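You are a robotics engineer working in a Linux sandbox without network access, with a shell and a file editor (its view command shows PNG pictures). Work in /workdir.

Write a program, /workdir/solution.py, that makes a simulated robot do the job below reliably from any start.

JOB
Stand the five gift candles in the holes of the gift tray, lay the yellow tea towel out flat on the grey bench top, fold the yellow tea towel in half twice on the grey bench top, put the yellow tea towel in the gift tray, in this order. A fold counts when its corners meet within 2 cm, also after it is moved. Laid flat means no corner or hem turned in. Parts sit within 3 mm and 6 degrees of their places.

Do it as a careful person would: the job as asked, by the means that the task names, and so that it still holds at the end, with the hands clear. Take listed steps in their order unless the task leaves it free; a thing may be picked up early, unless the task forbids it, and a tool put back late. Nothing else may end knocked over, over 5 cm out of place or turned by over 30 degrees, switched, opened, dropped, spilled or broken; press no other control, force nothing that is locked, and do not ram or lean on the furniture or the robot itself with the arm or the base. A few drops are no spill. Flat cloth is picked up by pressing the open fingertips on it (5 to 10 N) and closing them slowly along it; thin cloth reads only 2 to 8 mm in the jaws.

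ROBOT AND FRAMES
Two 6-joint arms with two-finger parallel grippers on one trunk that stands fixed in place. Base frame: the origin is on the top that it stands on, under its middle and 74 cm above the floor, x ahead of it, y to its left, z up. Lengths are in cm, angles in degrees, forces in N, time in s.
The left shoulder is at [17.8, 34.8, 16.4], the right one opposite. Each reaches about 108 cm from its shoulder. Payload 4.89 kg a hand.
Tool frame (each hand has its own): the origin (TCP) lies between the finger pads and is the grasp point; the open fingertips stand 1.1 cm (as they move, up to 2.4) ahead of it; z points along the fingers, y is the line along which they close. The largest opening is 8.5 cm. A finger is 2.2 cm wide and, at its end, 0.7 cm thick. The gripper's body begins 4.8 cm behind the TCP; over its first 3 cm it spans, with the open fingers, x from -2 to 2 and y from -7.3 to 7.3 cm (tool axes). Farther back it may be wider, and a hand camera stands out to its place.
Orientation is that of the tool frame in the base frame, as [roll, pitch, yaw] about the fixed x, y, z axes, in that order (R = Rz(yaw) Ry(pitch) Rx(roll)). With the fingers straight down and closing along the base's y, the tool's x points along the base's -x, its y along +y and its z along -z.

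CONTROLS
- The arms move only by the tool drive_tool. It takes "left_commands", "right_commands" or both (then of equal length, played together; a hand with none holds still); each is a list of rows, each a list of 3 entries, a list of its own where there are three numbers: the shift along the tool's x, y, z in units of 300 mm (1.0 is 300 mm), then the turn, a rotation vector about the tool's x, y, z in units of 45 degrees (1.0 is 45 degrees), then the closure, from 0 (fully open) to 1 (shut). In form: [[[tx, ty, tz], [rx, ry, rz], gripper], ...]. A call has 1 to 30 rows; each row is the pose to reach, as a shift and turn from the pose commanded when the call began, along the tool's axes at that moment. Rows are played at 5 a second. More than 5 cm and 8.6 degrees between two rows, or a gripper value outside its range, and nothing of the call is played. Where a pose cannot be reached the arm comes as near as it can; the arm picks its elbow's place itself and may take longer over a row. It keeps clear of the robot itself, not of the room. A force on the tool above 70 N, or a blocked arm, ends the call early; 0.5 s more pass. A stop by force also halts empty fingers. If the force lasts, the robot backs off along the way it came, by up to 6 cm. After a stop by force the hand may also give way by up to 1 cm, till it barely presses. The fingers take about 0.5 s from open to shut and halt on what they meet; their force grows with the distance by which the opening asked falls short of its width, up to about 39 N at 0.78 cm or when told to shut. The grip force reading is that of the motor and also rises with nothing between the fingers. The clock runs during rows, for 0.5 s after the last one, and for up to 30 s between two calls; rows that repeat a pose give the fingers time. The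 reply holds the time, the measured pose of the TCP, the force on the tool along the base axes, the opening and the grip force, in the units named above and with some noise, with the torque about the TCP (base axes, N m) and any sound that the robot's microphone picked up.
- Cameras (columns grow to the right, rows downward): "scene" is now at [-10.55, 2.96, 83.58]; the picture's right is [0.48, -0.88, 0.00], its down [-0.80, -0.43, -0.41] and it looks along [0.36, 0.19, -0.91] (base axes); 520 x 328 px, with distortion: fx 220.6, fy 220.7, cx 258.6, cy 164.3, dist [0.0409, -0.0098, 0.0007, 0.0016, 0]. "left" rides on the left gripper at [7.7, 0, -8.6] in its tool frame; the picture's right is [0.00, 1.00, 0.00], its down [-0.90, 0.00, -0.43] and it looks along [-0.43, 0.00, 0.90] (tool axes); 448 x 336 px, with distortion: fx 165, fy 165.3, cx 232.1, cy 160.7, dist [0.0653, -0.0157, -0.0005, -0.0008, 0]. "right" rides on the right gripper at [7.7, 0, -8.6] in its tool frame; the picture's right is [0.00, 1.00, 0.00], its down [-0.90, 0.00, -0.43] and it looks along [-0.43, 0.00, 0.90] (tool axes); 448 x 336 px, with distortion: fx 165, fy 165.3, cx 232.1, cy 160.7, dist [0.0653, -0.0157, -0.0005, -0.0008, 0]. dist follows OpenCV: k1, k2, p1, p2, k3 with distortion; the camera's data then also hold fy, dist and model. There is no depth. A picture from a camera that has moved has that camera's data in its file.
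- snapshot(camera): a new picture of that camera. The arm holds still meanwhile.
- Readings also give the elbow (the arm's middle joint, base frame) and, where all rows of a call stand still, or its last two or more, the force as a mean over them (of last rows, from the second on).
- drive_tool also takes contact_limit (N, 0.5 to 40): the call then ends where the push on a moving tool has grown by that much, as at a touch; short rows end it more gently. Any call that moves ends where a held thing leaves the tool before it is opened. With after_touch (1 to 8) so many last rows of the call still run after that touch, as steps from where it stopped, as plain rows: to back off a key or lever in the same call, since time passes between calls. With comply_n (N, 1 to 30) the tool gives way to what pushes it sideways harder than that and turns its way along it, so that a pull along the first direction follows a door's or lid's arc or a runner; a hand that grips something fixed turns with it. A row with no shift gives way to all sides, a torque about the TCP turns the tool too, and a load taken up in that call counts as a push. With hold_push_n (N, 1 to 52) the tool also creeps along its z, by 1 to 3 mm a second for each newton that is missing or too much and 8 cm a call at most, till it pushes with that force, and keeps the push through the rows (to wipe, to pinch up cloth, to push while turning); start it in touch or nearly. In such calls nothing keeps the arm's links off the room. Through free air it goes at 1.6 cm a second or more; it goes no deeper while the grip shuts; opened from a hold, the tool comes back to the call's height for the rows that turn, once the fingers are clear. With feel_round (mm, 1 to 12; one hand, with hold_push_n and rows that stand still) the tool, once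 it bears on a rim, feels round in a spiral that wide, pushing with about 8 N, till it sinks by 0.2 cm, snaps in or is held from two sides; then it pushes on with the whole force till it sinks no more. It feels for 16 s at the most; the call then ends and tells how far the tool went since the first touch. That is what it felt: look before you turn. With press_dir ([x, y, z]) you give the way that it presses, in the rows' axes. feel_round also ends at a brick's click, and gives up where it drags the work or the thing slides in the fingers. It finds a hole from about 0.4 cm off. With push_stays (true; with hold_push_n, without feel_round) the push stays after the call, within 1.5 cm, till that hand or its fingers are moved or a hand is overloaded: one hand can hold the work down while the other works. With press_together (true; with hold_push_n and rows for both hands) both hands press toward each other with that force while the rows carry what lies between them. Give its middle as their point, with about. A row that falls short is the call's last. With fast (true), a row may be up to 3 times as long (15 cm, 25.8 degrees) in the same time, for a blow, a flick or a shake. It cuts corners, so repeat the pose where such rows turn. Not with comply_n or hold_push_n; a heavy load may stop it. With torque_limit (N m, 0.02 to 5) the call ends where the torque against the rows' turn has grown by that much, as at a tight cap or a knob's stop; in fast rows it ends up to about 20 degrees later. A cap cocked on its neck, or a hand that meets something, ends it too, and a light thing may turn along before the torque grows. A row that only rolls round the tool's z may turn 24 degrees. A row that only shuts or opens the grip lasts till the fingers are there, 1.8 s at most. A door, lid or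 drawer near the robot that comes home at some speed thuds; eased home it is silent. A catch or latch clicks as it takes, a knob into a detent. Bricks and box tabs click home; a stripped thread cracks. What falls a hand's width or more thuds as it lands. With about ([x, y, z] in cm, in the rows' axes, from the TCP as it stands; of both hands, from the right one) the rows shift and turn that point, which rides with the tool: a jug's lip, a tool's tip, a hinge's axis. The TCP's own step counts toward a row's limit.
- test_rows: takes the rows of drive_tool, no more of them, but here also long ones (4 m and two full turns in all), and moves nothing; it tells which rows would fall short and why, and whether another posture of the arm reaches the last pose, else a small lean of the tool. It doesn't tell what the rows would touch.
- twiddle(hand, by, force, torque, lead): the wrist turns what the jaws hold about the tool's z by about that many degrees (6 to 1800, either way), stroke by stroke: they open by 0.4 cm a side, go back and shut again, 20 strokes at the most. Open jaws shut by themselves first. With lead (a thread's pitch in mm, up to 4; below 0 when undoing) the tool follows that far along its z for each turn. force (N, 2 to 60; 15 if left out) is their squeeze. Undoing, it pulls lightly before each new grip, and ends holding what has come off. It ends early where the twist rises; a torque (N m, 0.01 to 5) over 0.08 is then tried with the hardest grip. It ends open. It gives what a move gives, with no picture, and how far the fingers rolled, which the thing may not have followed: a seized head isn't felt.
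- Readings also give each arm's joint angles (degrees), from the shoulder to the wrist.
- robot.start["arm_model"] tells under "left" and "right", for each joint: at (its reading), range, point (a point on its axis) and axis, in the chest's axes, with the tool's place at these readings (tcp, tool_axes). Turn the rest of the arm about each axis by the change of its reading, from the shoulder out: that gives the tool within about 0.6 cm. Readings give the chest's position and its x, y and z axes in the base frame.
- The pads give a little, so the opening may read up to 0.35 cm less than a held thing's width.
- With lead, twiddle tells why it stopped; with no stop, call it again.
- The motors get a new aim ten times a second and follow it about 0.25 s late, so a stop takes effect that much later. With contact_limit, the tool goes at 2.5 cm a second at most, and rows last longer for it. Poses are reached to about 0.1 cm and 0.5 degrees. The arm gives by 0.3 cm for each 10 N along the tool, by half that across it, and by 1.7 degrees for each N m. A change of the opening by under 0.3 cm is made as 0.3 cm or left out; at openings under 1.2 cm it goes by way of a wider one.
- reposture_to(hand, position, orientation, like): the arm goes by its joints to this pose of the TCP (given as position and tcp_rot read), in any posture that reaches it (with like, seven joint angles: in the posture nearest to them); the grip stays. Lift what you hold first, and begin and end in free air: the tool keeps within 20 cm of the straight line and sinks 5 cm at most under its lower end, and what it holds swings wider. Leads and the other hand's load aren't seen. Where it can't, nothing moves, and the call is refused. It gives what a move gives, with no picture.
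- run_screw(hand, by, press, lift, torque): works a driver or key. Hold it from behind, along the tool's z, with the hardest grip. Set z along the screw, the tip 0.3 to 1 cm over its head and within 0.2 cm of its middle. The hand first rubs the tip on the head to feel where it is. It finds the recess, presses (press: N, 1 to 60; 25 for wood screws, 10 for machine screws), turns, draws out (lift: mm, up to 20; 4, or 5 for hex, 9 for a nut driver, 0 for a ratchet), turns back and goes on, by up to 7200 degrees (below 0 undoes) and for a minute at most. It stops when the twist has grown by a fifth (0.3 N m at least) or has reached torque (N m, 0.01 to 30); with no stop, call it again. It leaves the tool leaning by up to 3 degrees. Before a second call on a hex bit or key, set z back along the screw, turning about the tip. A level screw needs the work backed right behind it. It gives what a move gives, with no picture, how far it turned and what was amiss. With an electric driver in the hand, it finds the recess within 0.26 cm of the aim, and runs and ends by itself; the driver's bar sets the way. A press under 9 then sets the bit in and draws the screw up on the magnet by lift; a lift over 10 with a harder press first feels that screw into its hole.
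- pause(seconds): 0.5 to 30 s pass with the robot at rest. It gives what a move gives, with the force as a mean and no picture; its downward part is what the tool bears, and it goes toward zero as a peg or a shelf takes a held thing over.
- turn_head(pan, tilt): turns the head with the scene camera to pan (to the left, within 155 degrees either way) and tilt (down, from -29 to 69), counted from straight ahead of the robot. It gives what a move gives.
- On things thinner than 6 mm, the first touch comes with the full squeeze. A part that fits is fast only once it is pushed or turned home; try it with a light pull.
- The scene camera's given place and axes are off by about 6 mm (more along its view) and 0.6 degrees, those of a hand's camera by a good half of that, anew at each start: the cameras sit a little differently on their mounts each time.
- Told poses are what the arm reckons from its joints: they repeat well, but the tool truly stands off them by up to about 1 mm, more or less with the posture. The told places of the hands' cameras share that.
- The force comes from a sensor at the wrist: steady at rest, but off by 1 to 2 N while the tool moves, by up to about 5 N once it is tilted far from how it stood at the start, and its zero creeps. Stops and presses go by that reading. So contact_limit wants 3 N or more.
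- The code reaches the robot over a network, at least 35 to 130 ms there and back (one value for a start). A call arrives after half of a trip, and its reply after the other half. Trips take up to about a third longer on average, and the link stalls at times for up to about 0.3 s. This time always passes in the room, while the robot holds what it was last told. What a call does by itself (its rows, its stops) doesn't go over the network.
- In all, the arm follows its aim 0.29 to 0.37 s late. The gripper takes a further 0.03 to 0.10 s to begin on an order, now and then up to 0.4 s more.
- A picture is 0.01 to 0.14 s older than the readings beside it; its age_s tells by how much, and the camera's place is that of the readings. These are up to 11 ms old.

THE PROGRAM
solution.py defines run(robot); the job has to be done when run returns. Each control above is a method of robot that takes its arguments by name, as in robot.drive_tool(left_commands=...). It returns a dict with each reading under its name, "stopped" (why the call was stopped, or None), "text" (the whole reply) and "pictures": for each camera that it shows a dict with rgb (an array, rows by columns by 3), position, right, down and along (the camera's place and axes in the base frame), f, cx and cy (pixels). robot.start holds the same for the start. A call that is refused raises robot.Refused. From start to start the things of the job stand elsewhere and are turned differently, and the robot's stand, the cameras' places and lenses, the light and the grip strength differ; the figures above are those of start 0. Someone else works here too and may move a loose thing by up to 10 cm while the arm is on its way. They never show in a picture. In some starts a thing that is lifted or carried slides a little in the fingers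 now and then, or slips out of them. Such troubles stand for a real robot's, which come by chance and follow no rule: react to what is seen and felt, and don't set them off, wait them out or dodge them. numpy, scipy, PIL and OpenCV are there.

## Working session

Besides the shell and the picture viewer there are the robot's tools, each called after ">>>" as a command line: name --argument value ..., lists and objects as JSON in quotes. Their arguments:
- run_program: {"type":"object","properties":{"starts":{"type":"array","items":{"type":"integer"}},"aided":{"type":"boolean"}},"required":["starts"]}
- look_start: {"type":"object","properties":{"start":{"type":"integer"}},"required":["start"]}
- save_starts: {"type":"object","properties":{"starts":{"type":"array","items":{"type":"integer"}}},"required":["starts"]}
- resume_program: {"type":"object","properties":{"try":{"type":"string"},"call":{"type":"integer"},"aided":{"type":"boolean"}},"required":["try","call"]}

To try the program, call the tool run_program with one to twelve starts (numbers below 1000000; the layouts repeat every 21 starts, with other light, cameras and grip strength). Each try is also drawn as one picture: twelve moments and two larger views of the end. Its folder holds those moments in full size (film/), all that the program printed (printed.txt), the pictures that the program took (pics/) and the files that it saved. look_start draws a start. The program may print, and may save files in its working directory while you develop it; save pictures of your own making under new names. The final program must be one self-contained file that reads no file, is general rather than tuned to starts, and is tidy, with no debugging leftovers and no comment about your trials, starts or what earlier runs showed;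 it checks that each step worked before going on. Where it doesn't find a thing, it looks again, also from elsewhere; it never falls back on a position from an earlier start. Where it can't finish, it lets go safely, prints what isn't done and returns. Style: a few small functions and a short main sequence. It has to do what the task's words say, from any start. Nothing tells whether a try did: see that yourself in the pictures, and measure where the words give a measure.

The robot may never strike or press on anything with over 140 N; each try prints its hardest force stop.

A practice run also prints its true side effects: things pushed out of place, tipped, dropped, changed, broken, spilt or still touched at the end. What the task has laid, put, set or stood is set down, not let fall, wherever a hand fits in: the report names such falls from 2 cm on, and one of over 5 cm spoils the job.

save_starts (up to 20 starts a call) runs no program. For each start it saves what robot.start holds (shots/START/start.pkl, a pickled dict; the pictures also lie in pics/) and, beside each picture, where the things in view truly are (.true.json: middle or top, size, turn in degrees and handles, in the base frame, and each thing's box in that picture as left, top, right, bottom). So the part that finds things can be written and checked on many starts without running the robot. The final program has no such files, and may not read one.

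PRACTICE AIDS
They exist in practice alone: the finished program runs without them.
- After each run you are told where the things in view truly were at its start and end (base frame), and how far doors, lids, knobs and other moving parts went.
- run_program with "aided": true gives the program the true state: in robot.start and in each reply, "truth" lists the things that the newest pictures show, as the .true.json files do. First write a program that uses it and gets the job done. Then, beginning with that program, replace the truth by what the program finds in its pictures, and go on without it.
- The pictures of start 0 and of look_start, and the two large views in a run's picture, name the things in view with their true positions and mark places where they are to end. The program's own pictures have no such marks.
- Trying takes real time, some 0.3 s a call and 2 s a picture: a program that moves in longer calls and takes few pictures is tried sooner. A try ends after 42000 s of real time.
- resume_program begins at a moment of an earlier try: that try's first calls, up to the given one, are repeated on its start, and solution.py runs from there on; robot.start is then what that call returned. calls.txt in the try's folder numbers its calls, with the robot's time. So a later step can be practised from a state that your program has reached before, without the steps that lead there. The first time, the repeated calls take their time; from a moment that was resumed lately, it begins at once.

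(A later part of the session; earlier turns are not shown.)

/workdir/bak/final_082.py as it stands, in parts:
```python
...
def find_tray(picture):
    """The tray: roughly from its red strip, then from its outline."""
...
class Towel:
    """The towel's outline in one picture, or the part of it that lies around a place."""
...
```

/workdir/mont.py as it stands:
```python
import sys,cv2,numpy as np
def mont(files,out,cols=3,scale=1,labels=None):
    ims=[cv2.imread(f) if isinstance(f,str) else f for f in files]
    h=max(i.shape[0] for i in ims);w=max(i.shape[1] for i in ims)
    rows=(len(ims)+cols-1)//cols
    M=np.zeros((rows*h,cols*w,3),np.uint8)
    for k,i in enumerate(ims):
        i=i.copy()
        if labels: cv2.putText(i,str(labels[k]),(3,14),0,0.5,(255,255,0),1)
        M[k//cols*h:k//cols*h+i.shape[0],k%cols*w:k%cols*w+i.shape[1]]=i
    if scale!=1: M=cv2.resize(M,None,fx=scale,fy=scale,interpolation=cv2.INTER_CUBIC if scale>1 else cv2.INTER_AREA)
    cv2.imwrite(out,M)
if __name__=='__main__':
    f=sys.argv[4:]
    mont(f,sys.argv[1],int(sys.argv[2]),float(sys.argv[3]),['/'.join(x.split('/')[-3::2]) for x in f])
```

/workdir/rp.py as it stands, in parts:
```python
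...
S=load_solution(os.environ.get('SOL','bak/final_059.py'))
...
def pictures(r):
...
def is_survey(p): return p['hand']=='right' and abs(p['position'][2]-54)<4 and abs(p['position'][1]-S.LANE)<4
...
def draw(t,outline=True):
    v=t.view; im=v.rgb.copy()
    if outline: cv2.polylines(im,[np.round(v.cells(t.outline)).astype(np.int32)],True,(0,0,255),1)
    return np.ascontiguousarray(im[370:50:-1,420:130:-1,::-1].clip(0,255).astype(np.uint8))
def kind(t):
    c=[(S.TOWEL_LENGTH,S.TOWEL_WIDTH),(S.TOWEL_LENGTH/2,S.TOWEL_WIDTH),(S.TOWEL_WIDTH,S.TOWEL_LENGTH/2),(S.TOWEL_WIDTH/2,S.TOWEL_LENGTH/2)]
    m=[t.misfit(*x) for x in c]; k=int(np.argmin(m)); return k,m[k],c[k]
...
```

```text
truly, at the start (base frame, cm): gift tray middle [33.3, 18.9, 1.5], turned 99.0 degrees; gift candle middle [47.7, 43.4, 3.5], turned -168.0 degrees; gift candle middle [39.5, 46.7, 3.5], turned 89.0 degrees; gift candle middle [18.2, 48.7, 3.5], turned 90.0 degrees; gift candle middle [29.9, 45.8, 3.5], turned -149.0 degrees; gift candle middle [20.6, 40.1, 2.6], turned 84.0 degrees; yellow tea towel middle [34.6, -14.5, 1.9], its own corners [[24.3, -20.6, 0.1], [30.4, -13.4, 0.1], [32.1, -1.0, 4.6], [46.0, -18.6, 0.1]], 22% lying open; grey bench top top [15.7, -10.4, 0.0], turned -90.0 degrees; gift tray top [33.8, 16.0, 0.5], turned 99.0 degrees; green t-shirt middle [15.7, 69.3, 3.6], its own corners (two of the hem, then the upper outer ends) [[23.6, 69.0, 0.3], [16.1, 67.1, 0.2], [13.8, 79.3, 0.1], [21.6, 62.2, 0.3]], the middle of its top edge [6.3, 74.6, 0.2], 18% lying open; candle board middle [32.7, 46.9, 0.5], turned 89.0 degrees; tealight pack middle [49.2, -46.8, 1.0], turned 93.0 degrees; birthday candle pack middle [41.4, -46.8, 0.9], turned 93.0 degrees; matchbox middle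 [33.8, -46.8, 0.8], turned 93.0 degrees
truly, at the end (base frame, cm): gift tray middle [33.4, 19.0, 1.5], turned 99.0 degrees; gift candle middle [43.8, 32.4, 3.1], turned -42.0 degrees; gift candle middle [37.7, 31.5, 3.1], turned 136.0 degrees; gift candle middle [19.4, 28.6, 3.1], turned 59.0 degrees; gift candle middle [31.6, 30.5, 3.1], turned 124.0 degrees; gift candle middle [25.5, 29.5, 3.1], turned 67.0 degrees; yellow tea towel middle [33.3, 16.6, 0.8], its own corners [[23.2, 6.2, 0.8], [23.4, 6.3, 0.9], [23.4, 6.5, 1.1], [22.6, 6.8, 0.7]], 26% lying open; grey bench top top [15.7, -10.4, 0.0], turned -90.0 degrees; gift tray top [33.8, 16.2, 0.5], turned 99.0 degrees; tealight pack middle [49.2, -46.8, 1.0], turned 93.0 degrees; birthday candle pack middle [41.4, -46.8, 0.9], turned 93.0 degrees; green mailer right inner wall middle [39.5, -58.6, 0.2], turned to 0.0 degrees (shut 90.0, open 0.0); green mailer right wall top middle [39.5, -62.1, 0.2], turned to 0.0 degrees (shut 90.0, open 0.0); matchbox middle [33.8, -46.8, 0.8], turned 93.0 degrees; green mailer right front ear middle [48.6, -66.7, 0.2], turned to -0.0 degrees (shut 90.0, open 0.0); green mailer right outer wall middle [39.5, -65.7, 0.2], turned to -0.0 degrees (shut 90.0, open 0.0)
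truly, parts that move: green mailer right inner wall turns from 90 (shut) to 0 (open) degrees: 0 at the start, 0 to 0 on the way, 0 at the end; green mailer right wall top turns from 90 (shut) to 0 (open) degrees: 0 at the start, 0 to 0 on the way, 0 at the end; green mailer right front ear turns from 90 (shut) to 0 (open) degrees: -0 at the start, -0 to -0 on the way, -0 at the end; green mailer right outer wall turns from 90 (shut) to 0 (open) degrees: -0 at the start, -0 to -0 on the way, -0 at the end; green mailer right back ear turns from 90 (shut) to 0 (open) degrees: 0 at the start, 0 to 0 on the way, 0 at the end; green mailer right lid wing turns from 90 (shut) to 0 (open) degrees: 0 at the start, 0 to 0 on the way, 0 at the end
Looking at the candles anew: stopped in row 5 (left hand): the held thing left the tool; the commanded pose is now the measured one
Looking at the candles anew: the candle is not in the fingers

start 316: the program ran to its end; ended at 2227 s after 847 calls; force stops 0; side effects: none; picture: runs/082_start316/film.png
truly, at the start (base frame, cm): gift tray middle [35.3, 21.2, 1.5], turned -86.0 degrees; gift candle middle [49.9, 48.5, 3.5], turned 97.0 degrees; gift candle middle [43.1, 47.7, 3.5], turned 97.0 degrees; gift candle middle [36.4, 46.8, 3.5], turned 97.0 degrees; gift candle middle [29.6, 46.0, 3.5], turned 97.0 degrees; gift candle middle [23.9, 46.5, 3.5], turned 119.0 degrees; yellow tea towel middle [39.0, -8.9, 2.1], its own corners [[28.8, -15.9, 0.1], [33.8, -7.3, 0.1], [34.6, -0.3, 0.9], [53.5, -11.9, 0.1]], 24% lying open; grey bench top top [15.7, -10.4, 0.0], turned -90.0 degrees; gift tray top [35.1, 24.1, 0.5], turned -86.0 degrees; green t-shirt middle [15.7, 69.3, 3.6], its own corners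 (two of the hem, then the upper outer ends) [[23.6, 69.0, 0.3], [16.1, 67.1, 0.2], [13.8, 79.3, 0.1], [21.6, 62.2, 0.3]], the middle of its top edge [6.3, 74.6, 0.2], 18% lying open; candle board middle [36.4, 46.8, 0.5], turned 97.0 degrees
truly, at the end (base frame, cm): gift tray middle [35.4, 21.1, 1.5], turned -85.0 degrees; gift candle middle [36.3, 9.6, 3.1], turned -22.0 degrees; gift candle middle [42.6, 10.1, 3.1], turned -11.0 degrees; gift candle middle [30.2, 9.1, 3.1], turned -11.0 degrees; gift candle middle [24.0, 8.7, 3.1], turned 110.0 degrees; gift candle middle [48.7, 10.6, 3.1], turned -97.0 degrees; yellow tea towel middle [34.8, 24.3, 0.9], its own corners [[23.5, 15.3, 0.8], [24.2, 15.2, 1.5], [23.9, 14.7, 1.3], [23.8, 15.1, 0.9]], 26% lying open; grey bench top top [15.7, -10.4, 0.0], turned -90.0 degrees; gift tray top [35.2, 24.0, 0.5], turned -85.0 degrees; tealight pack middle [49.2, -46.8, 1.0], turned 93.0 degrees; birthday candle pack middle [41.4, -46.8, 0.9], turned 93.0 degrees; green mailer right inner wall middle [39.5, -58.6, 0.2], turned to 0.0 degrees (shut 90.0, open 0.0); matchbox middle [33.8, -46.8, 0.8], turned 93.0 degrees; green mailer right wall top middle [39.5, -62.1, 0.2], turned to 0.0 degrees (shut 90.0, open 0.0); green mailer right front ear middle [48.6, -66.7, 0.2], turned to -0.0 degrees (shut 90.0, open 0.0); green mailer right outer wall middle [39.5, -65.7, 0.2], turned to -0.0 degrees (shut 90.0, open 0.0)
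truly, parts that move: green mailer right inner wall turns from 90 (shut) to 0 (open) degrees: 0 at the start, 0 to 0 on the way, 0 at the end; green mailer right wall top turns from 90 (shut) to 0 (open) degrees: 0 at the start, 0 to 0 on the way, 0 at the end; green mailer right front ear turns from 90 (shut) to 0 (open) degrees: -0 at the start, -0 to -0 on the way, -0 at the end; green mailer right outer wall turns from 90 (shut) to 0 (open) degrees: -0 at the start, -0 to -0 on the way, -0 at the end; green mailer right lid wing turns from 90 (shut) to 0 (open) degrees: 0 at the start, 0 to 0 on the way, 0 at the end; green mailer right back ear turns from 90 (shut) to 0 (open) degrees: 0 at the start, 0 to 0 on the way, 0 at the end
Starting over with the towel: the towel's corners don't meet

start 317: the program ran to its end; ended at 1598 s after 635 calls; force stops 0; side effects: none; picture: runs/082_start317/film.png
truly, at the start (base frame, cm): gift tray middle [30.7, 19.1, 1.5], turned -105.0 degrees; gift candle middle [50.9, 45.2, 3.5], turned 90.0 degrees; gift candle middle [44.1, 45.1, 3.5], turned 90.0 degrees; gift candle middle [37.3, 45.1, 3.5], turned 90.0 degrees; gift candle middle [30.1, 53.2, 1.9], turned -1.0 degrees; gift candle middle [23.7, 45.0, 3.5], turned 90.0 degrees; yellow tea towel middle [41.7, -6.7, 2.3], its own corners [[31.6, -13.7, 0.1], [36.7, -5.9, 0.1], [41.2, -0.9, 3.3], [57.3, -9.4, -0.8]], 22% lying open; grey bench top top [15.7, -10.4, 0.0], turned -90.0 degrees; gift tray top [31.5, 21.9, 0.5], turned -105.0 degrees; green t-shirt middle [15.7, 69.3, 3.6], its own corners (two of the hem, then the upper outer ends) [[23.6, 69.0, 0.3], [16.1, 67.1, 0.2], [13.8, 79.3, 0.1], [21.6, 62.2, 0.3]], the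 middle of its top edge [6.3, 74.6, 0.2], 18% lying open; candle board middle [37.3, 45.1, 0.5], turned 90.0 degrees
truly, at the end (base frame, cm): gift tray middle [30.7, 19.0, 1.5], turned -105.0 degrees; gift candle middle [27.8, 7.8, 3.1], turned -32.0 degrees; gift candle middle [21.8, 9.3, 3.1], turned -42.0 degrees; gift candle middle [33.8, 6.3, 3.1], turned -55.0 degrees; gift candle middle [39.8, 4.8, 3.1], turned -153.0 degrees; gift candle middle [15.9, 10.9, 3.1], turned 92.0 degrees; yellow tea towel middle [31.1, 22.2, 0.9], its own corners [[17.7, 17.2, 1.8], [17.7, 17.1, 0.6], [17.6, 16.9, 0.8], [17.8, 16.6, 1.2]], 26% lying open; grey bench top top [15.7, -10.4, 0.0], turned -90.0 degrees; gift tray top [31.4, 21.8, 0.5], turned -105.0 degrees; tealight pack middle [49.2, -46.8, 1.0], turned 93.0 degrees; birthday candle pack middle [41.4, -46.8, 0.9], turned 93.0 degrees; green mailer right inner wall middle [39.5, -58.6, 0.2], turned to 0.0 degrees (shut 90.0, open 0.0); green mailer right wall top middle [39.5, -62.1, 0.2], turned to 0.0 degrees (shut 90.0, open 0.0); matchbox middle [33.8, -46.8, 0.8], turned 93.0 degrees; green mailer right front ear middle [48.6, -66.7, 0.2], turned to -0.0 degrees (shut 90.0, open 0.0); green mailer right outer wall middle [39.5, -65.7, 0.2], turned to -0.0 degrees (shut 90.0, open 0.0)
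truly, parts that move: green mailer right inner wall turns from 90 (shut) to 0 (open) degrees: 0 at the start, 0 to 0 on the way, 0 at the end; green mailer right wall top turns from 90 (shut) to 0 (open) degrees: 0 at the start, 0 to 0 on the way, 0 at the end; green mailer right front ear turns from 90 (shut) to 0 (open) degrees: -0 at the start, -0 to -0 on the way, -0 at the end; green mailer right outer wall turns from 90 (shut) to 0 (open) degrees: -0 at the start, -0 to -0 on the way, -0 at the end; green mailer right back ear turns from 90 (shut) to 0 (open) degrees: 0 at the start, 0 to 0 on the way, 0 at the end; green mailer right lid wing turns from 90 (shut) to 0 (open) degrees: 0 at the start, 0 to 0 on the way, 0 at the end
Spreading the towel anew: the towel is not in the fingers

start 318: the program ran to its end; ended at 934 s after 392 calls; force stops 0; side effects: none; picture: runs/082_start318/film.png
truly, at the start (base frame, cm): gift tray middle [29.6, 10.3, 1.5], turned 60.0 degrees; gift candle middle [50.9, 46.9, 3.5], turned 97.0 degrees; gift candle middle [44.4, 37.1, 1.9], turned 2.0 degrees; gift candle middle [37.8, 53.0, 1.9], turned 4.0 degrees; gift candle middle [32.2, 36.6, 1.9], turned -173.0 degrees; gift candle middle [17.4, 30.1, 1.9], turned 87.0 degrees; yellow tea towel middle [35.5, -19.3, 2.1], its own corners [[24.1, -24.9, 0.1], [31.1, -18.0, 0.1], [35.5, -11.6, 4.8], [52.5, -25.9, 0.2]], 24% lying open; grey bench top top [15.7, -10.4, 0.0], turned -90.0 degrees; gift tray top [28.2, 7.7, 0.5], turned 60.0 degrees; tealight pack middle [49.2, -46.8, 1.0], turned 93.0 degrees; birthday candle pack middle [41.4, -46.8, 0.9], turned 93.0 degrees; matchbox middle [33.8, -46.8, 0.8], turned 93.0 degrees;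 green mailer right inner wall middle [39.5, -58.6, 0.2], turned to 0.0 degrees (shut 90.0, open 0.0); green mailer right wall top middle [39.5, -62.1, 0.2], turned to 0.0 degrees (shut 90.0, open 0.0); green mailer right front ear middle [48.6, -66.7, 0.2], turned to -0.0 degrees (shut 90.0, open 0.0)
truly, at the end (base frame, cm): gift tray middle [29.9, 10.3, 1.5], turned 60.0 degrees; gift candle middle [41.0, 17.3, 3.1], turned 109.0 degrees; gift candle middle [30.2, 23.3, 3.1], turned -99.0 degrees; gift candle middle [35.6, 20.3, 3.1], turned -110.0 degrees; gift candle middle [46.4, 14.1, 3.1], turned -9.0 degrees; gift candle middle [24.8, 26.4, 3.1], turned -72.0 degrees; yellow tea towel middle [28.3, 8.3, 0.9], its own corners [[14.1, 6.6, 1.0], [14.1, 7.1, 0.6], [13.8, 6.9, 0.8], [13.8, 6.1, 0.8]], 27% lying open; grey bench top top [15.7, -10.4, 0.0], turned -90.0 degrees; gift tray top [28.5, 7.8, 0.5], turned 60.0 degrees; tealight pack middle [49.2, -46.8, 1.0], turned 93.0 degrees; birthday candle pack middle [41.4, -46.8, 0.9], turned 93.0 degrees; green mailer right inner wall middle [39.5, -58.6, 0.2], turned to 0.0 degrees (shut 90.0, open 0.0); green mailer right wall top middle [39.5, -62.1, 0.2], turned to 0.0 degrees (shut 90.0, open 0.0); matchbox middle [33.8, -46.8, 0.8], turned 93.0 degrees; green mailer right front ear middle [48.6, -66.7, 0.2], turned to -0.0 degrees (shut 90.0, open 0.0); green mailer right outer wall middle [39.5, -65.7, 0.2], turned to -0.0 degrees (shut 90.0, open 0.0)
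truly, parts that move: green mailer right inner wall turns from 90 (shut) to 0 (open) degrees: 0 at the start, 0 to 0 on the way, 0 at the end; green mailer right wall top turns from 90 (shut) to 0 (open) degrees: 0 at the start, 0 to 0 on the way, 0 at the end; green mailer right front ear turns from 90 (shut) to 0 (open) degrees: -0 at the start, -0 to -0 on the way, -0 at the end; green mailer right outer wall turns from 90 (shut) to 0 (open) degrees: -0 at the start, -0 to -0 on the way, -0 at the end; green mailer right lid wing turns from 90 (shut) to 0 (open) degrees: 0 at the start, 0 to 0 on the way, 0 at the end; green mailer right back ear turns from 90 (shut) to 0 (open) degrees: 0 at the start, 0 to 0 on the way, 0 at the end

start 319: the program ran to its end; ended at 870 s after 400 calls; force stops 0; side effects: gs candle0 on the floor; picture: runs/082_start319/film.png
truly, at the start (base frame, cm): gift tray middle [29.8, 16.3, 1.5], turned 108.0 degrees; gift candle middle [51.3, 45.2, 3.5], turned 55.0 degrees; gift candle middle [42.9, 42.2, 3.5], turned -175.0 degrees; gift candle middle [36.4, 41.1, 3.5], turned -144.0 degrees; gift candle middle [29.9, 46.4, 3.5], turned 134.0 degrees; gift candle middle [22.0, 44.2, 3.5], turned 89.0 degrees; yellow tea towel middle [30.9, -11.1, 2.0], its own corners [[19.2, -15.7, 0.1], [25.7, -9.3, 0.1], [27.1, -4.6, 0.1], [49.3, -16.7, 0.1]], 25% lying open; grey bench top top [15.7, -10.4, 0.0], turned -90.0 degrees; gift tray top [30.7, 13.6, 0.5], turned 108.0 degrees; tealight pack middle [49.2, -46.8, 1.0], turned 93.0 degrees; birthday candle pack middle [41.4, -46.8, 0.9], turned 93.0 degrees; matchbox middle [33.8, -46.8, 0.8], turned 93.0 degrees; green t-shirt middle [15.7, 69.3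, 3.6], its own corners (two of the hem, then the upper outer ends) [[23.6, 69.0, 0.3], [16.1, 67.1, 0.2], [13.8, 79.3, 0.1], [21.6, 62.2, 0.3]], the middle of its top edge [6.3, 74.6, 0.2], 18% lying open; green mailer right inner wall middle [39.5, -58.6, 0.2], turned to 0.0 degrees (shut 90.0, open 0.0); candle board middle [35.6, 43.9, 0.5], turned 89.0 degrees
truly, at the end (base frame, cm): gift tray middle [30.7, 17.3, 1.5], turned 110.0 degrees; gift candle middle [116.8, 26.1, -72.1], turned 72.0 degrees; gift candle middle [37.5, 31.7, 3.8], turned 140.0 degrees; gift candle middle [32.5, 30.3, 3.1], turned 132.0 degrees; gift candle middle [26.7, 28.1, 3.1], turned 64.0 degrees; gift candle middle [20.9, 26.0, 3.1], turned 67.0 degrees; yellow tea towel middle [34.7, -17.5, 1.6], its own corners [[21.9, -19.5, 0.1], [29.5, -15.4, 0.1], [29.7, -12.3, 0.2], [53.9, -20.5, 0.1]], 26% lying open; grey bench top top [15.7, -10.4, 0.0], turned -90.0 degrees; gift tray top [31.7, 14.6, 0.5], turned 110.0 degrees; tealight pack middle [49.2, -46.8, 1.0], turned 93.0 degrees; candle board middle [35.6, 43.9, 0.5], turned 89.0 degrees; birthday candle pack middle [41.4, -46.8, 0.9], turned 93.0 degrees; green mailer right inner wall middle [39.5, -58.6, 0.2], turned to 0.0 degrees (shut 90.0, open 0.0); matchbox middle [33.8, -46.8, 0.8], turned 93.0 degrees; green mailer right wall top middle [39.5, -62.1, 0.2], turned to 0.0 degrees (shut 90.0, open 0.0); green mailer right front ear middle [48.6, -66.7, 0.2], turned to -0.0 degrees (shut 90.0, open 0.0)
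truly, parts that move: green mailer right inner wall turns from 90 (shut) to 0 (open) degrees: 0 at the start, 0 to 0 on the way, 0 at the end; green mailer right wall top turns from 90 (shut) to 0 (open) degrees: 0 at the start, 0 to 0 on the way, 0 at the end; green mailer right front ear turns from 90 (shut) to 0 (open) degrees: -0 at the start, -0 to -0 on the way, -0 at the end; green mailer right outer wall turns from 90 (shut) to 0 (open) degrees: -0 at the start, -0 to -0 on the way, -0 at the end
Looking at the candles anew: stopped in row 7 (left hand): the held thing left the tool; the commanded pose is now the measured one
Looking at the candles anew: stopped in row 5 (left hand): the held thing left the tool; the commanded pose is now the measured one
Looking at the candles anew: the candle is not where it seemed to be
Looking at the candles anew: the candle is not in the fingers
Looking at the candles anew: the candle is not in the fingers
Looking at the candles anew: the candle is not where it seemed to be
Looking at the candles anew: the candle is not where it seemed to be
Not done: stand the candles in the tray; spread and fold the towel and lay it in the tray. Reason: not all candles stand in their holes
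```

```bash
cd /workdir; cat > m82.py <<'EOF'
import numpy as np,itertools
D={308:((35.1,19.5,87),[(35.6,31.1),(41.8,30.8),(29.4,31.2),(23.2,31.5),(48.0,30.4)],[[22.7,9.3,0.8],[23.0,8.8,0.8],[22.8,9.6,1.7],[22.7,9.3,0.6]]),
309:((32.9,16.8,78),[(47.4,25.3),(35.3,28.1),(41.4,26.7),(23.1,30.6),(29.2,29.3)],[[18.8,9.1,0.8],[19.3,8.5,0.9],[19.2,9.4,1.1],[19.0,9.3,0.6]]),
310:((29.9,17.0,80),[(44.1,26.1),(32.0,28.3),(38.0,27.3),(25.8,29.4),(19.8,30.5)],[[15.8,8.7,0.8],[16.4,8.1,0.9],[16.3,8.7,1.3],[16.1,8.9,0.6]]),
311:((30.3,19.6,101),[(34.3,32.1),(28.2,31.0),(16.0,28.7),(40.5,33.2),(22.1,29.9)],[[20.2,6.6,0.6],[20.7,7.1,1.6],[20.4,6.8,1.6],[20.4,6.6,1.5]]),
312:((34.9,15.6,89),[(35.1,27.2),(41.3,27.1),(28.8,27.3),(22.6,27.4),(47.4,27.0)],[[22.3,5.2,0.7],[22.8,4.8,0.8],[22.5,5.7,1.1],[22.6,5.2,0.6]]),
313:((25.9,16.4,11),[(38.5,12.5),(36.0,24.7),(39.7,6.5),(37.2,18.6),(34.8,30.8)],[[33.5,5.7,1.1],[32.8,4.9,0.6],[33.5,5.2,0.9],[33.8,5.6,0.9]]),
314:((34.0,19.5,89),[(40.6,30.9),(46.8,30.7),(34.4,31.1),(28.2,31.1),(21.9,31.3)],[[21.8,8.9,1.1],[21.3,9.2,0.6],[21.4,9.0,0.7],[21.9,8.5,0.8]]),
315:((33.4,19.0,99),[(43.8,32.4),(37.7,31.5),(19.4,28.6),(31.6,30.5),(25.5,29.5)],[[23.2,6.2,0.8],[23.4,6.3,0.9],[23.4,6.5,1.1],[22.6,6.8,0.7]]),
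316:((35.4,21.1,-85),[(36.3,9.6),(42.6,10.1),(30.2,9.1),(24.0,8.7),(48.7,10.6)],[[23.5,15.3,0.8],[24.2,15.2,1.5],[23.9,14.7,1.3],[23.8,15.1,0.9]]),
317:((30.7,19.0,-105),[(27.8,7.8),(21.8,9.3),(33.8,6.3),(39.8,4.8),(15.9,10.9)],[[17.7,17.2,1.8],[17.7,17.1,0.6],[17.6,16.9,0.8],[17.8,16.6,1.2]]),
318:((29.9,10.3,60),[(41.0,17.3),(30.2,23.3),(35.6,20.3),(46.4,14.1),(24.8,26.4)],[[14.1,6.6,1.0],[14.1,7.1,0.6],[13.8,6.9,0.8],[13.8,6.1,0.8]])}
EOF
sed -n '/^for k,/,$p' m77.py >> m82.py; python3 m82.py; grep -n "dbg\|log(" solution.py; cat src/d_candle.py src/d_handle.py
```

```text
308 candle off 0.11 spread 1.22
309 candle off 0.13 spread 0.93
310 candle off 0.09 spread 0.91
311 candle off 0.12 spread 1.22
312 candle off 0.13 spread 0.99
313 candle off 0.13 spread 1.26
314 candle off 0.14 spread 0.94
315 candle off 0.19 spread 0.96
316 candle off 0.09 spread 0.99
317 candle off 0.12 spread 1.2
318 candle off 0.08 spread 1.06
363:    return np.log(rgb + 6) @ [1, -2, 1]
373:    inside, outside = np.log(sample(picture["rgb"], project(picture, points)) + 6) @ [2, 0, -1]
462:    logs = np.log(cv2.GaussianBlur(picture["rgb"], (0, 0), 0.6) + 1.0)
463:    balanced = logs - np.log(TopView(picture).bench_colour())
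869:        self.yellowness = np.log(view.balanced()) @ [0, 1, -1]


# ---------------------------------------------------------------- seeing the candles

CANDLE_RADIUS, CANDLE_HALF = 1.9, 2.6
GLOW = 0.3          # pixels by which a bright edge seems to stand out
RANDOM = np.random.default_rng(0)


class Candle:
    """A candle's middle, its axis toward the wick, and how well the pictures bear that out."""

    def __init__(self, middle, axis, score=0.0):
        self.middle, self.axis, self.score = middle, axis, score
        self.tilt = np.degrees(np.arccos(np.clip(axis[2], -1, 1)))

    def clearance(self, points):
        along = (points - self.middle) @ self.axis
        across = norm(points - self.middle - along[..., None] * self.axis, axis=-1)
        to_wick = np.maximum(across - 1.1, abs(along - CANDLE_HALF) - 1.2)
        return np.minimum(np.maximum(across - CANDLE_RADIUS, abs(along) - CANDLE_HALF), to_wick)

    def tries(self, tried):
        """The holds of the earlier tries at this place."""
        return [hold for place, hold in tried if norm(place - self.middle) < 2]


def with_wax(picture, tray):
    """Adds layers to the picture: its colours against the bench's on a log scale, and how like wax each pixel is."""
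    logs = np.log(cv2.GaussianBlur(picture["rgb"], (0, 0), 0.6) + 1.0)
    balanced = logs - np.log(TopView(picture).bench_colour())
    red, green, blue = np.moveaxis(balanced, -1, 0)
    yellow = green - blue
    cream = yellow + 0.5 * green
    grey = (cream < 0.45) & (red - green < 0.1) & (green < 0.52)
    lamplight = cv2.dilate(cv2.erode(grey * cv2.blur(cream, (3, 3)), disc(17)), np.ones((61, 61))).clip(0.06)
    not_bench, not_board = (cream - lamplight - 0.1) / 0.1, (0.08 - red + green + 0.6 * yellow.clip(0)) / 0.08
    not_yellow, not_green = (0.38 - yellow - 0.25 * green.clip(0)) / 0.1, (logs @ [1, -1, 0] + 0.25) / 0.1
    wax = np.minimum.reduce([not_bench, not_board, not_yellow, not_green])
    in_tray = filled_hull(wax.shape, project(picture, tray.box(FLOOR_MIDDLE, FLOOR_HALF)))
    wood = np.median([0.5, *(red - blue)[in_tray & (green > 0)]])
    wax[in_tray] = ((wood - 0.16 - red + blue) / 0.14)[in_tray]
    wax = np.maximum(wax, (picture["rgb"].min(-1) - 240.0) / 15)    # overexposed wax has lost its colour
    return dict(picture, layers=np.dstack([balanced, np.clip(0.5 + wax, 0, 1)]).astype(np.float32))


def candle_edges(eye, middles, axes, grow):
    """For each cylinder, points on its outline as seen from the eye, then on the near rim of its visible end."""
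    radius, half = CANDLE_RADIUS + grow, CANDLE_HALF + grow
    ahead = np.sum((eye - middles) * axes, -1, keepdims=True)
    across = eye - middles - ahead * axes
    tangent = np.arccos(np.minimum(radius / norm(across, axis=-1, keepdims=True), 1))
    spread, ones = np.linspace(-0.9, 0.9, 10), np.ones((len(middles), 10))
    near_arc, far_arc = tangent * spread, np.pi + (np.pi - tangent) * spread
    angle = np.hstack([tangent * ones, -tangent * ones, near_arc, np.where(abs(ahead) > half, far_arc, near_arc), near_arc])
    along = np.sign(ahead) * np.hstack([half * spread * ones] * 2 + [-half * ones, half * ones, (CANDLE_HALF - grow) * ones])
    around = np.cos(angle)[..., None] * unit(across)[:, None] + np.sin(angle)[..., None] * np.cross(axes, unit(across))[:, None]
    return middles[:, None] + along[..., None] * axes[:, None] + radius * around


def candle_scores(picture, middles, axes, band=1.2):
    eye = picture["position"]
    inside, outside = (sample(picture["layers"], project(picture, candle_edges(eye, middles, axes, grow)))
                       for grow in np.add(GLOW, (-band, band)) * norm(middles[0] - eye) / picture["f"])
    step = np.tanh(norm((inside - outside)[..., :3], axis=-1) / 0.8) * (0.3 + 0.7 * inside[..., 3])
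    return (step.mean(1) + (inside - outside)[:, :40, 3].mean(1)) / 2


def refine(pictures, place, floor, axis, turn):
    """The cylinder near the place whose edges agree best with the pictures; its axis is varied by `turn`."""
    tries = np.r_[place, axis] + RANDOM.normal(size=(400, 6)) * np.r_[0.7, 0.7, 0.7, turn]
    for band in (3.5, 3, 2.5, 2, 1.7, 1.4, 1.4, 1.4):
        tries[:, 3:] = unit(tries[:, 3:])
        tries[:, 2] = tries[:, 2].clip(floor + CANDLE_HALF * abs(tries[:, 5]) + CANDLE_RADIUS * norm(tries[:, 3:5], axis=1))
        scores = np.mean([candle_scores(picture, tries[:, :3], tries[:, 3:], band) for picture in pictures], axis=0)
        best = tries[np.argsort(-scores)[:16]]
        best[:, 3:] *= np.sign(best[:, 3:] @ best[0, 3:])[:, None]
        tries = best.repeat(9, 0) + RANDOM.multivariate_normal(np.zeros(6), 0.7 * np.cov(best.T), 144)
    return Candle(best[:5, :3].mean(0), unit(best[:5, 3:].mean(0)), scores.max())


def fit_candle(pictures, tray, place):
    """The candle near the place: upright, lying or, if that fits clearly better, leaning."""
    in_tray = tray.distance(place) == 0
    fits = [refine(pictures, place, TRAY_FLOOR * in_tray, axis, turn) for axis, turn in ((UP, (0, 0, 0)), (0 * UP, (1, 1, 0)))]
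    for plain in fits[:2]:
        fits.append(refine(pictures, plain.middle, TRAY_FLOOR * in_tray, plain.axis, (0.6, 0.6, 0.6)))
        fits[-1].score -= 0.13 if 7 < fits[-1].tilt < 80 or 100 < fits[-1].tilt < 173 else 1
    FITS[:] = fits  # dbg
    best = max(fits, key=lambda candle: candle.score)
    return Candle(best.middle, best.axis, best.score * (1.5 if in_tray else 1))    # its sides hardly show against wood


def wick_evidence(picture, middle, axis):
    """How plainly a short thin line stands out from this end of the candle."""
    sight = unit(picture["position"] - middle - CANDLE_HALF * axis)
    lines = middle + (CANDLE_HALF + np.linspace(0.3, 1.9, 17))[:, None, None] * axis
    sideways = np.outer(np.linspace(-0.5, 0.5, 11), unit(np.cross(sight, axis)))
    shade = sample(picture["layers"][..., 1], project(picture, lines + sideways))
    steps = np.array([shade[:, 3:-3] - shade[:, :-6], shade[:, 3:-3] - shade[:, 6:]])
    wick, beyond = (np.sqrt(np.median(part, 1).prod(0).max().clip(0)) for part in (steps[:, :6], steps[:, -6:]))
    return max(wick - beyond, 0) * (-0.3 < sight @ axis < 0.87)


def wick_up(pictures, candle):
    """The candle with its axis toward the wick."""
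    ends = [sum(wick_evidence(picture, candle.middle, axis) for picture in pictures) + 0.1 * axis[2]
            for axis in (candle.axis, -candle.axis)]
    WICK[:] = sorted(ends)  # dbg
    return Candle(candle.middle, candle.axis * (1 if ends[0] > ends[1] else -1), candle.score)


def is_filled(pictures, hole):
    """Whether at least two pictures show a candle's pale top right above this hole."""
    top = np.r_[hole[:2], TRAY_FLOOR + 2 * CANDLE_HALF] + 1.3 * RING[None]
    return sum(np.quantile(sample(picture["layers"][..., 2], project(picture, top)), 0.25) > 0.2 for picture in pictures) > 1


def standing_in_tray(place):
    return Candle(np.r_[place[:2], TRAY_FLOOR + CANDLE_HALF], UP)


def find_loose(pictures, tray, seated, tried):
    """The candles other than the seated ones."""
    grid = np.moveaxis(np.mgrid[4:BENCH_FRONT:0.5, -15:70:0.5, 2:3.6:0.75], 0, -1).reshape(-1, 510, 3)
    blobs = [np.subtract(*(cv2.GaussianBlur(picture["layers"][..., 3], (0, 0), size) for size in (3, 12))).clip(0)
             for picture in pictures]
    waxy = np.sort([sample(blob, project(picture, grid)) for blob, picture in zip(blobs, pictures)], axis=0)[-2:].prod(0)
    candles = []
    for _ in range(30):
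        if waxy.max() < 0.05:
            break
        seed = grid.reshape(-1, 3)[waxy.argmax()]
        candle = fit_candle(pictures, tray, seed)
        waxy[(norm(grid - seed, axis=-1) < 2.5) | (candle.clearance(grid) < 1.6)] = 0
        if min(tray.clearance(candle.middle), candle.middle[2]) > 1.3 and candle.score > 0.35:
            candles.append(candle)
    loose = []
    for candle in sorted(candles, key=lambda candle: 0.1 * len(candle.tries(tried)) - candle.score):
        if all(norm(candle.middle - other.middle) > 3.2 for other in seated + loose):
            loose.append(candle)
    log("  scores", np.array([c.score for c in loose[:7]]))  # dbg
    return loose[:len(HOLES) - len(seated)]


# ---------------------------------------------------------------- moving the candles

GRASP_PLAY, RELEASE_PLAY = 2.4, 1.4
# A hold is the slant of the fingers to the candle's axis, and how far from its middle toward the wick they close.
# In the holds BY_ENDS they close on its two end faces, short of the wick.
BY_ENDS = [(90, None), (-90, None)]
HOLDS = [*itertools.product((0, 15, -15), [1.1]), *itertools.product((30, -30, 45, -45, 53, -53), [1.5]),
         *itertools.product((70, -70, 90, -90, 115, -115, 135, -135), (0, 1.4, -1.4)), *BY_ENDS]


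def held_width(hold):
    return 2 * (CANDLE_HALF if hold in BY_ENDS else CANDLE_RADIUS)


def hand_points(widths):
    """Points on the gripper, at these openings, and on its camera, in the tool's frame."""
    fingers = [(x, side * (width / 2 + out), finger_reach(width) - back)
               for width in widths for side in (-1, 1) for x in (-1.1, 0, 1.1)
               for out, back in ((0, 0), (0.8, 0), (1, 1.8), (1.7, 3.6), (3.1, 5.1))]
    sections = [(0, 2, 2, -4.8), (0, 2.2, 7, -7), (0, 3.8, 3, -8.3), (0, 3.8, 3, -10), (0, 4.5, 4, -14),
                (7.7, 1.5, 1, -8.4), (8.3, 2, 4, -9.8)]
    return np.array(fingers + [(x + side * thick, y, z) for x, thick, wide, z in sections
                               for side in (-1, 1) for y in np.linspace(-wide, wide, wide + 2)])


def backed_off(pose):
    return shifted(pose, 7 * unit(UP - tool_axes(pose)[:, 2]))


def best_pose(rig, candle, hold, obstacles, play):
    """The best pose that gives this hold on a candle, and how good it is."""
    level = unit(np.cross(candle.axis + (1e-3, 0, 0), UP))
    easy_yaw = bearing(candle.middle - rig.base["left"]) + 25
    hand = hand_points(held_width(hold) + np.linspace(0, play, 3))
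    options = [(-np.inf, None)]
    for across in Rotation.from_rotvec(np.outer(range(0, 360, 12), candle.axis), degrees=True).apply(level):
        along = -heading(hold[0]) @ [candle.axis, np.cross(across, candle.axis)]
        if along[2] > -0.55:
            continue
        if hold in BY_ENDS:
            across, offset = np.sign(hold[0]) * candle.axis, -2.4 * along
        else:
            offset = hold[1] * candle.axis - 1.5 * along
        axes = np.array([np.cross(across, along), across, along]).T
        pose = pose_from(candle.middle + offset, axes, easy_yaw)
        points = pose[:3] + hand @ axes.T
        clear = min([points[:, 2].min()] + [thing.clearance(points).min() for thing in obstacles])
        room = min(rig.margin("left", pose), rig.margin("left", backed_off(pose))) if clear > 0.1 else 0
        if room > 0.2 and abs(pose[5] - easy_yaw) < 155:
            crowding = np.max(np.minimum(abs(points[:, 1] - 30) - 29, 13 - points[:, 2])).clip(0)
            ease = min(clear, 0.8) + min(room, 3) / 3 - 0.15 * crowding - 2 * abs(across[2]) - 2 * along[2]
            options.append((ease - abs(pose[5] - easy_yaw) / 500, pose))
    return max(options, key=lambda option: option[0])


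def best_setting(rig, tray, filled, hold, others, into_hole=True):
    """Where a candle in this hold is best put: in a hole, else upright or else lying on the tray's floor."""
    spots = [tray.points([*FLOOR_MIDDLE, 0])[:2] + shift for shift in ((3, 0), (-3, -4), (-3, 4))]
    candles = others + [standing_in_tray(hole) for hole in tray.holes[filled]]
    if abs(hold[0]) > 60:
        goals = [(-6, Candle(np.r_[xy, TRAY_FLOOR + CANDLE_RADIUS], np.r_[heading(way), 0])) for xy in spots for way in (0, 50)]
    else:
        goals = [(-3, standing_in_tray(xy)) for xy in spots] + [(0, standing_in_tray(xy)) for xy in tray.holes if into_hole]
    options = [(-np.inf, None, None)]
    for worth, goal in goals:
        if all(other.clearance(goal.middle) > CANDLE_HALF + 0.5 for other in candles):
            ease, pose = best_pose(rig, goal, hold, [tray, *candles], RELEASE_PLAY)
            options.append((worth + ease - 2 * (hold in BY_ENDS), pose, goal))
    return max(options, key=lambda option: option[0])


def plan_grasp(rig, tray, filled, loose, choice, tried):
    """The candle of the choice to move next, its hold and the pose for it; earlier tries count against them."""
    settings = {hold: best_setting(rig, tray, filled, hold, [c for c in loose if c not in choice])[0] for hold in HOLDS}
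    obstacles = [tray, *loose, *map(standing_in_tray, tray.holes[filled])]
    options = [(-np.inf, choice[len(tried) % len(choice)], None, None)]
    for candle, hold in itertools.product(choice, HOLDS):
        ease, pose = best_pose(rig, candle, hold, [thing for thing in obstacles if thing is not candle], GRASP_PLAY)
        doubt = sum(1 + 2 * (earlier in (hold, (-hold[0], hold[1]))) for earlier in candle.tries(tried))
        options.append((ease + settings[hold] - doubt + 20 * min(candle.score, 0.65), candle, hold, pose))
    return max(options, key=lambda option: option[0])[1:]


def survey_holes(rig):
    """The tray, which of its holes are filled, and the pictures that show it."""
    tray, overview = locate_tray(rig)
    pictures = [overview, look_at(rig, "left", (24, 46), 44, -80), look_at(rig, "left", (34, 44), 47)]
    pictures = [with_wax(picture, tray) for picture in pictures]
    return tray, np.array([is_filled(pictures, hole) for hole in tray.holes]), pictures


def survey_candles(rig, tried):
    """The tray, which of its holes are filled, and the other candles."""
    tray, filled, pictures = survey_holes(rig)
    if not filled.all():
        close = look_at(rig, "left", tray.holes[~filled].mean(0), 30)
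        tray = fit_holes(tray, [pictures[0], close], np.flatnonzero(~filled))[0]
    log("# survey", rig.robot.n, rig.state["time"], tray.middle, round(tray.yaw, 1), filled * 1); keep(rig, pictures)  # dbg
    return tray, filled, find_loose(pictures, tray, [standing_in_tray(hole) for hole in tray.holes[filled]], tried)


def inspect(rig, tray, candle):
    """The candle as seen from close by."""
    pictures = [with_wax(look_at(rig, "left", np.clip(candle.middle[:2], (17, -5), 56) + shift, 26), tray)
                for shift in ((-5, -8), (-5, 8), (6, 0))]
    seen = wick_up(pictures, fit_candle(pictures, tray, candle.middle))
    log_candle(rig, "inspect", candle, seen); keep(rig, pictures)  # dbg
    if seen.score < 0.42:
        raise Failed("the candle is not where it seemed to be")
    return seen


def check_held(rig, hold):
    if abs(rig.width("left") - held_width(hold)) > 0.3:
        raise Failed("the candle is not in the fingers")


def pick_candle(rig, tray, candle, hold, pose):
    travel(rig, {"left": backed_off(pose)}, held_width(hold) + GRASP_PLAY)
    score = candle_scores(with_wax(rig.picture("left"), tray), candle.middle[None], candle.axis[None], 4)[0]
    log("  still there", round(score, 2))  # dbg
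    if score < 0.2 * candle.score:
        raise Failed("the candle has been moved")
    if rig.move({"left": pose}, step=0.5, contact_limit=8):
        raise Failed("the way to the candle is blocked")
    rig.move({"left": pose}, 0, least=4, settle=1)
    check_held(rig, hold)
    rig.move({"left": backed_off(pose)}, step=1.5)
    check_held(rig, hold)


def lower_candle(rig, hold, pose):
    """Lowers the candle till it bears, and feels for the hole if that is on its rim. True if it got down."""
    travel(rig, {"left": shifted(pose, 6.5 * UP)})
    check_held(rig, hold)
    rig.picture("left"); log_candle(rig, "held", Candle(GOAL[0].middle + (rig.pose("left") - pose)[:3], GOAL[0].axis)); pose = shifted(pose, test_offset())  # dbg
    if not rig.move({"left": shifted(pose, 2.2 * UP)}, step=0.5, contact_limit=5):
        rig.move({"left": shifted(pose, -1.5 * UP)}, step=0.15, contact_limit=4)
    log("  above", round(rig.pose("left")[2] - pose[2], 2), rig.state["left_wrist_force"])  # dbg
    for search in ({}, {"feel_round": 6}):
        if 0.85 < rig.pose("left")[2] - pose[2] < 3:
            rig.move({"left": rig.pose("left")}, least=12, hold_push_n=6, press_dir=(-UP @ tool_axes(pose)).tolist(), **search)
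            log("  felt", round(rig.pose("left")[2] - pose[2], 2))  # dbg
    return rig.pose("left")[2] - pose[2] < 1.25


def set_candle(rig, tray, filled, hold, others):
    """Puts the candle in a hole; if it won't go in, also after a new look at the tray, on the tray's floor."""
    for into_hole in (True, True, False):
        _, pose, goal = best_setting(rig, tray, filled, hold, others, into_hole)
        if pose is not None: GOAL[:] = [goal]; log("  goal", goal.middle, pose[3:])  # dbg
        if pose is not None and lower_candle(rig, hold, pose):
            rig.move({"left": rig.pose("left")}, held_width(hold) + RELEASE_PLAY, settle=1)
            rig.move({"left": backed_off(rig.pose("left"))}, step=1.5)
            return
        if into_hole:
            tray = locate_tray(rig)[0]
    raise Failed("the candle does not get down")


def roll_clear(rig, tray, candle):
    """Rolls a candle that the fingers can't get round away from the tray's wall."""
    way = 2 * unit(tray.middle - candle.middle[:2]) * (-1 if tray.distance(candle.middle) else 1)
    pose = rig.stance("left", pose_at(candle.middle[:2] - way / 2, candle.middle[2] + 7, wrap(bearing(way), 180)))
    travel(rig, {"left": shifted(pose, -finger_reach(0) * tool_axes(pose)[:2, 2])}, 0)
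    rig.move({"left": shifted(rig.pose("left"), -4 * UP)}, step=0.15, contact_limit=3)
    rig.move({"left": shifted(rig.pose("left"), np.r_[2 * way, -0.1])}, step=0.2, settle=3)
    rig.move({"left": shifted(rig.pose("left"), 4 * UP)}, step=0.5)


def move_a_candle(rig, tray, filled, loose, tried):
    candle = plan_grasp(rig, tray, filled, loose, loose, tried)[0]
    tried.append((candle.middle, None))
    loose.remove(candle)
    candle = inspect(rig, tray, candle)
    _, hold, pose = plan_grasp(rig, tray, filled, loose, [candle], tried)
    log("  hold", hold, candle.middle, pose)  # dbg
    if hold:
        tried[-1] = candle.middle, hold
        pick_candle(rig, tray, candle, hold, pose)
        set_candle(rig, tray, filled, hold, loose)
    elif len(candle.tries(tried)) > 1:
        roll_clear(rig, tray, candle)


def stand_candles(rig):
    """Fills the tray's holes; gives the tray."""
    tried = []
    park(rig, "right")
    for _ in range(24):
        try:
            tray, filled, loose = survey_candles(rig, tried)
            if filled.all():
                return tray
            if loose:
                move_a_candle(rig, tray, filled, loose, tried)
        except Failed as trouble:
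            print("Looking at the candles anew:", trouble)
            log("TROUBLE", trouble)  # dbg
            let_go(rig, "left")
    raise Failed("not all candles stand in their holes")
```

View /workdir/runs/082_start319/film.png

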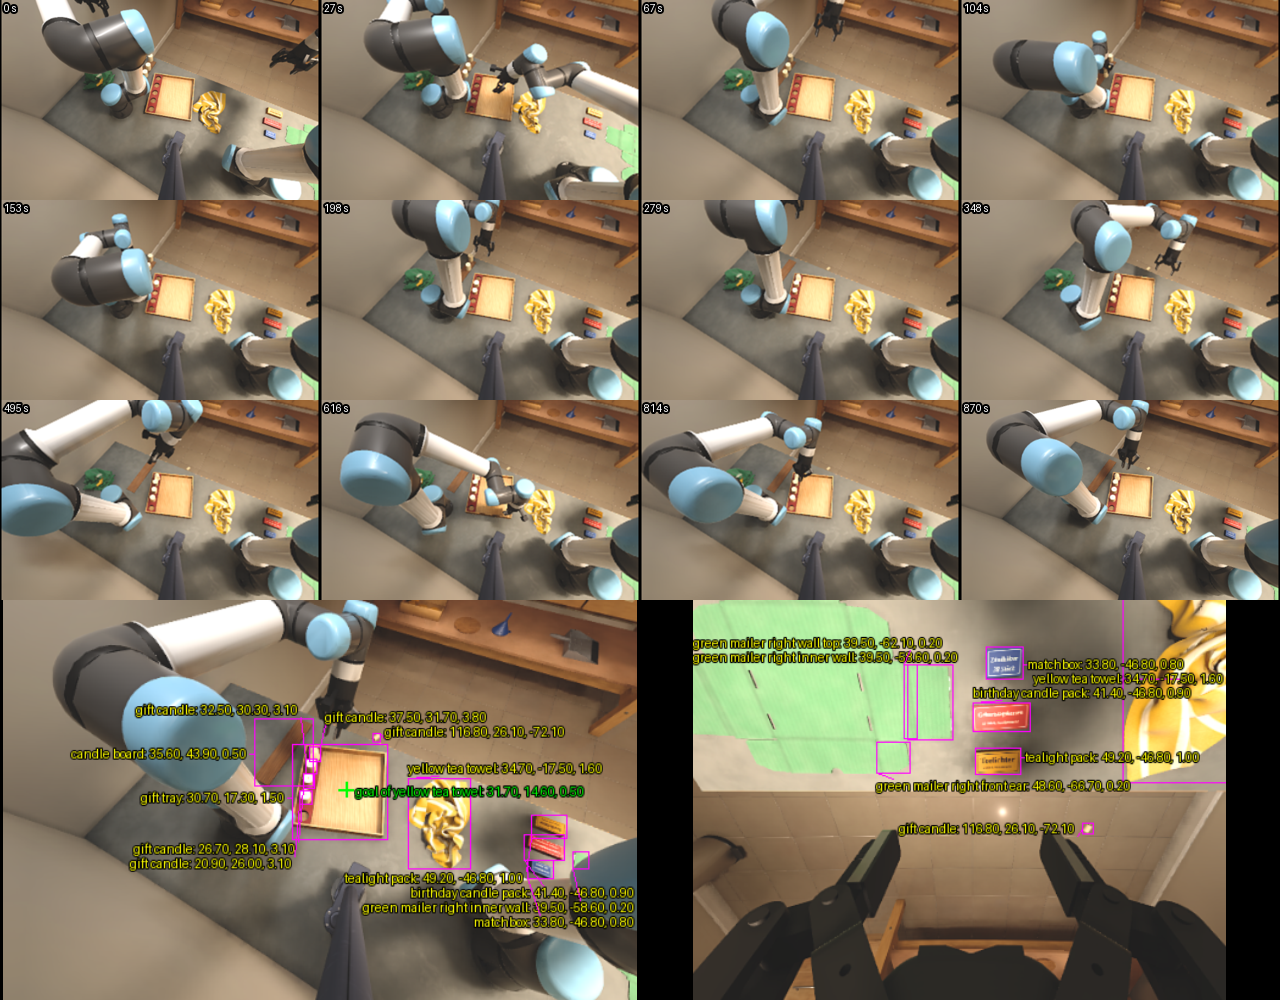

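```bash
cd /workdir; sed -n 1,175p runs/082_start319/calls.txt | cut -c1-170 | awk '$1>=85'; ls runs/082_start319/pics | head -120 | grep png | tr '\n' ' '
```

```text
85 189.3 s snapshot
86 198.4 s drive_tool
87 198.5 s snapshot
88 200.9 s drive_tool
89 201.0 s snapshot
90 203.3 s drive_tool
91 203.3 s snapshot
92 208.2 s drive_tool
93 208.3 s snapshot
94 211.9 s drive_tool
95 213.7 s drive_tool
96 215.4 s drive_tool
97 217.3 s drive_tool
98 218.8 s drive_tool
99 219.9 s drive_tool
100 221.6 s drive_tool
101 224.6 s drive_tool
102 224.7 s snapshot
103 229.0 s drive_tool
104 229.1 s snapshot
105 233.2 s drive_tool
106 233.3 s snapshot
107 236.7 s drive_tool
108 236.7 s snapshot
109 245.5 s drive_tool
110 245.6 s snapshot
111 247.8 s drive_tool
112 247.9 s snapshot
113 250.1 s drive_tool
114 250.2 s snapshot
115 254.3 s drive_tool
116 254.4 s snapshot
117 258.2 s drive_tool
118 260.4 s drive_tool
119 262.0 s drive_tool
120 263.5 s drive_tool
121 264.7 s drive_tool
122 266.4 s drive_tool
123 269.8 s drive_tool
124 269.8 s snapshot
125 274.2 s drive_tool
126 274.4 s snapshot
127 278.6 s drive_tool
128 278.7 s snapshot
129 282.0 s drive_tool
130 282.1 s snapshot
131 290.6 s drive_tool
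132 290.6 s snapshot
133 292.9 s drive_tool
134 292.9 s snapshot
135 295.2 s drive_tool
136 295.3 s snapshot
137 299.4 s drive_tool
138 299.5 s snapshot
139 303.1 s drive_tool
140 304.8 s drive_tool
141 306.5 s drive_tool
142 308.9 s drive_tool
143 311.5 s drive_tool
144 315.2 s drive_tool
145 316.6 s drive_tool
146 318.3 s drive_tool
147 321.4 s drive_tool
148 321.5 s snapshot
149 325.9 s drive_tool
150 325.9 s snapshot
151 330.1 s drive_tool
152 330.2 s snapshot
153 333.8 s drive_tool
154 333.8 s snapshot
155 341.8 s drive_tool
156 341.9 s snapshot
157 344.3 s drive_tool
158 344.4 s snapshot
159 346.6 s drive_tool
160 346.7 s snapshot
161 348.5 s drive_tool
162 349.4 s drive_tool
163 351.2 s drive_tool
164 353.6 s drive_tool
165 353.6 s snapshot
166 358.0 s drive_tool
167 358.1 s snapshot
168 362.2 s drive_tool
169 362.3 s snapshot
170 365.9 s drive_tool
171 366.0 s snapshot
172 373.4 s drive_tool
173 373.5 s snapshot
174 375.9 s drive_tool
175 376.0 s snapshot
000_left.png 000_right.png 000_scene.png 004_left.png 006_left.png 009_left.png 012_left.png 016_right.png 018_right.png 021_right.png 025_right.png 037_right.png 041_left.png 043_left.png 046_left.png 048_left.png 051_left.png 053_left.png 055_left.png 058_left.png 071_left.png 074_left.png 076_left.png 079_left.png 082_left.png 084_left.png 086_left.png 089_left.png 101_left.png 103_left.png 106_left.png 108_left.png 111_left.png 113_left.png 115_left.png 117_left.png 128_left.png 130_left.png 132_left.png 135_left.png 137_left.png 139_left.png 142_left.png 144_left.png 153_left.png 155_left.png 158_left.png 160_left.png 162_left.png 164_left.png 167_left.png 169_left.png 180_left.png 182_left.png 185_left.png 187_left.png 189_left.png 191_left.png 193_left.png 199_left.png 
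```

```bash
cd /workdir; cat > stages.py <<'EOF'
import sys,glob,numpy as np
from rp import *
from multiprocessing import Pool
def one(r):
    allp=pictures(r); ps=[p for p in allp if is_survey(p)][-11:]; T=[]
    for p in ps:
        t=S.Towel(p,S.find_tray(p)); T.append((p,t,*kind(t)))
    i=max(k for k,x in enumerate(T) if x[2]==1 and x[3]<3)
    j=min(k for k,x in enumerate(T) if k>i and x[2]==3)
    f=min((k for k in range(max(i-4,0),i)),key=lambda k:T[k][3]+9*(T[k][2]!=0))
    return [(draw(T[k][1],False),f"{r[-3:]} c{T[k][0]['call']} {T[k][3]:.1f}") for k in (f,i,j)]
if __name__=='__main__':
    out=sum(Pool(2).map(one,[f'runs/{sys.argv[1]}_start{n}' for n in range(int(sys.argv[2]),int(sys.argv[3])+1)]),[])
    mont([a for a,b in out],'v/a.png',9,0.68,[b for a,b in out]); print([b for a,b in out])
EOF
SOL=bak/final_082.py python3 stages.py 082 308 318
```

```text
['308 c888 0.5', '308 c907 0.5', '308 c949 0.9', '309 c275 0.5', '309 c309 0.4', '309 c346 0.6', '310 c290 0.6', '310 c331 0.6', '310 c370 0.8', '311 c444 0.9', '311 c482 0.7', '311 c523 0.6', '312 c268 0.6', '312 c296 0.4', '312 c333 0.8', '313 c483 0.5', '313 c512 0.6', '313 c551 0.7', '314 c510 0.6', '314 c529 0.7', '314 c566 0.6', '315 c325 0.6', '315 c354 0.7', '315 c392 0.8', '316 c738 0.6', '316 c766 0.7', '316 c803 0.6', '317 c523 0.6', '317 c554 0.7', '317 c591 0.5', '318 c288 0.5', '318 c310 0.9', '318 c347 0.6']
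```

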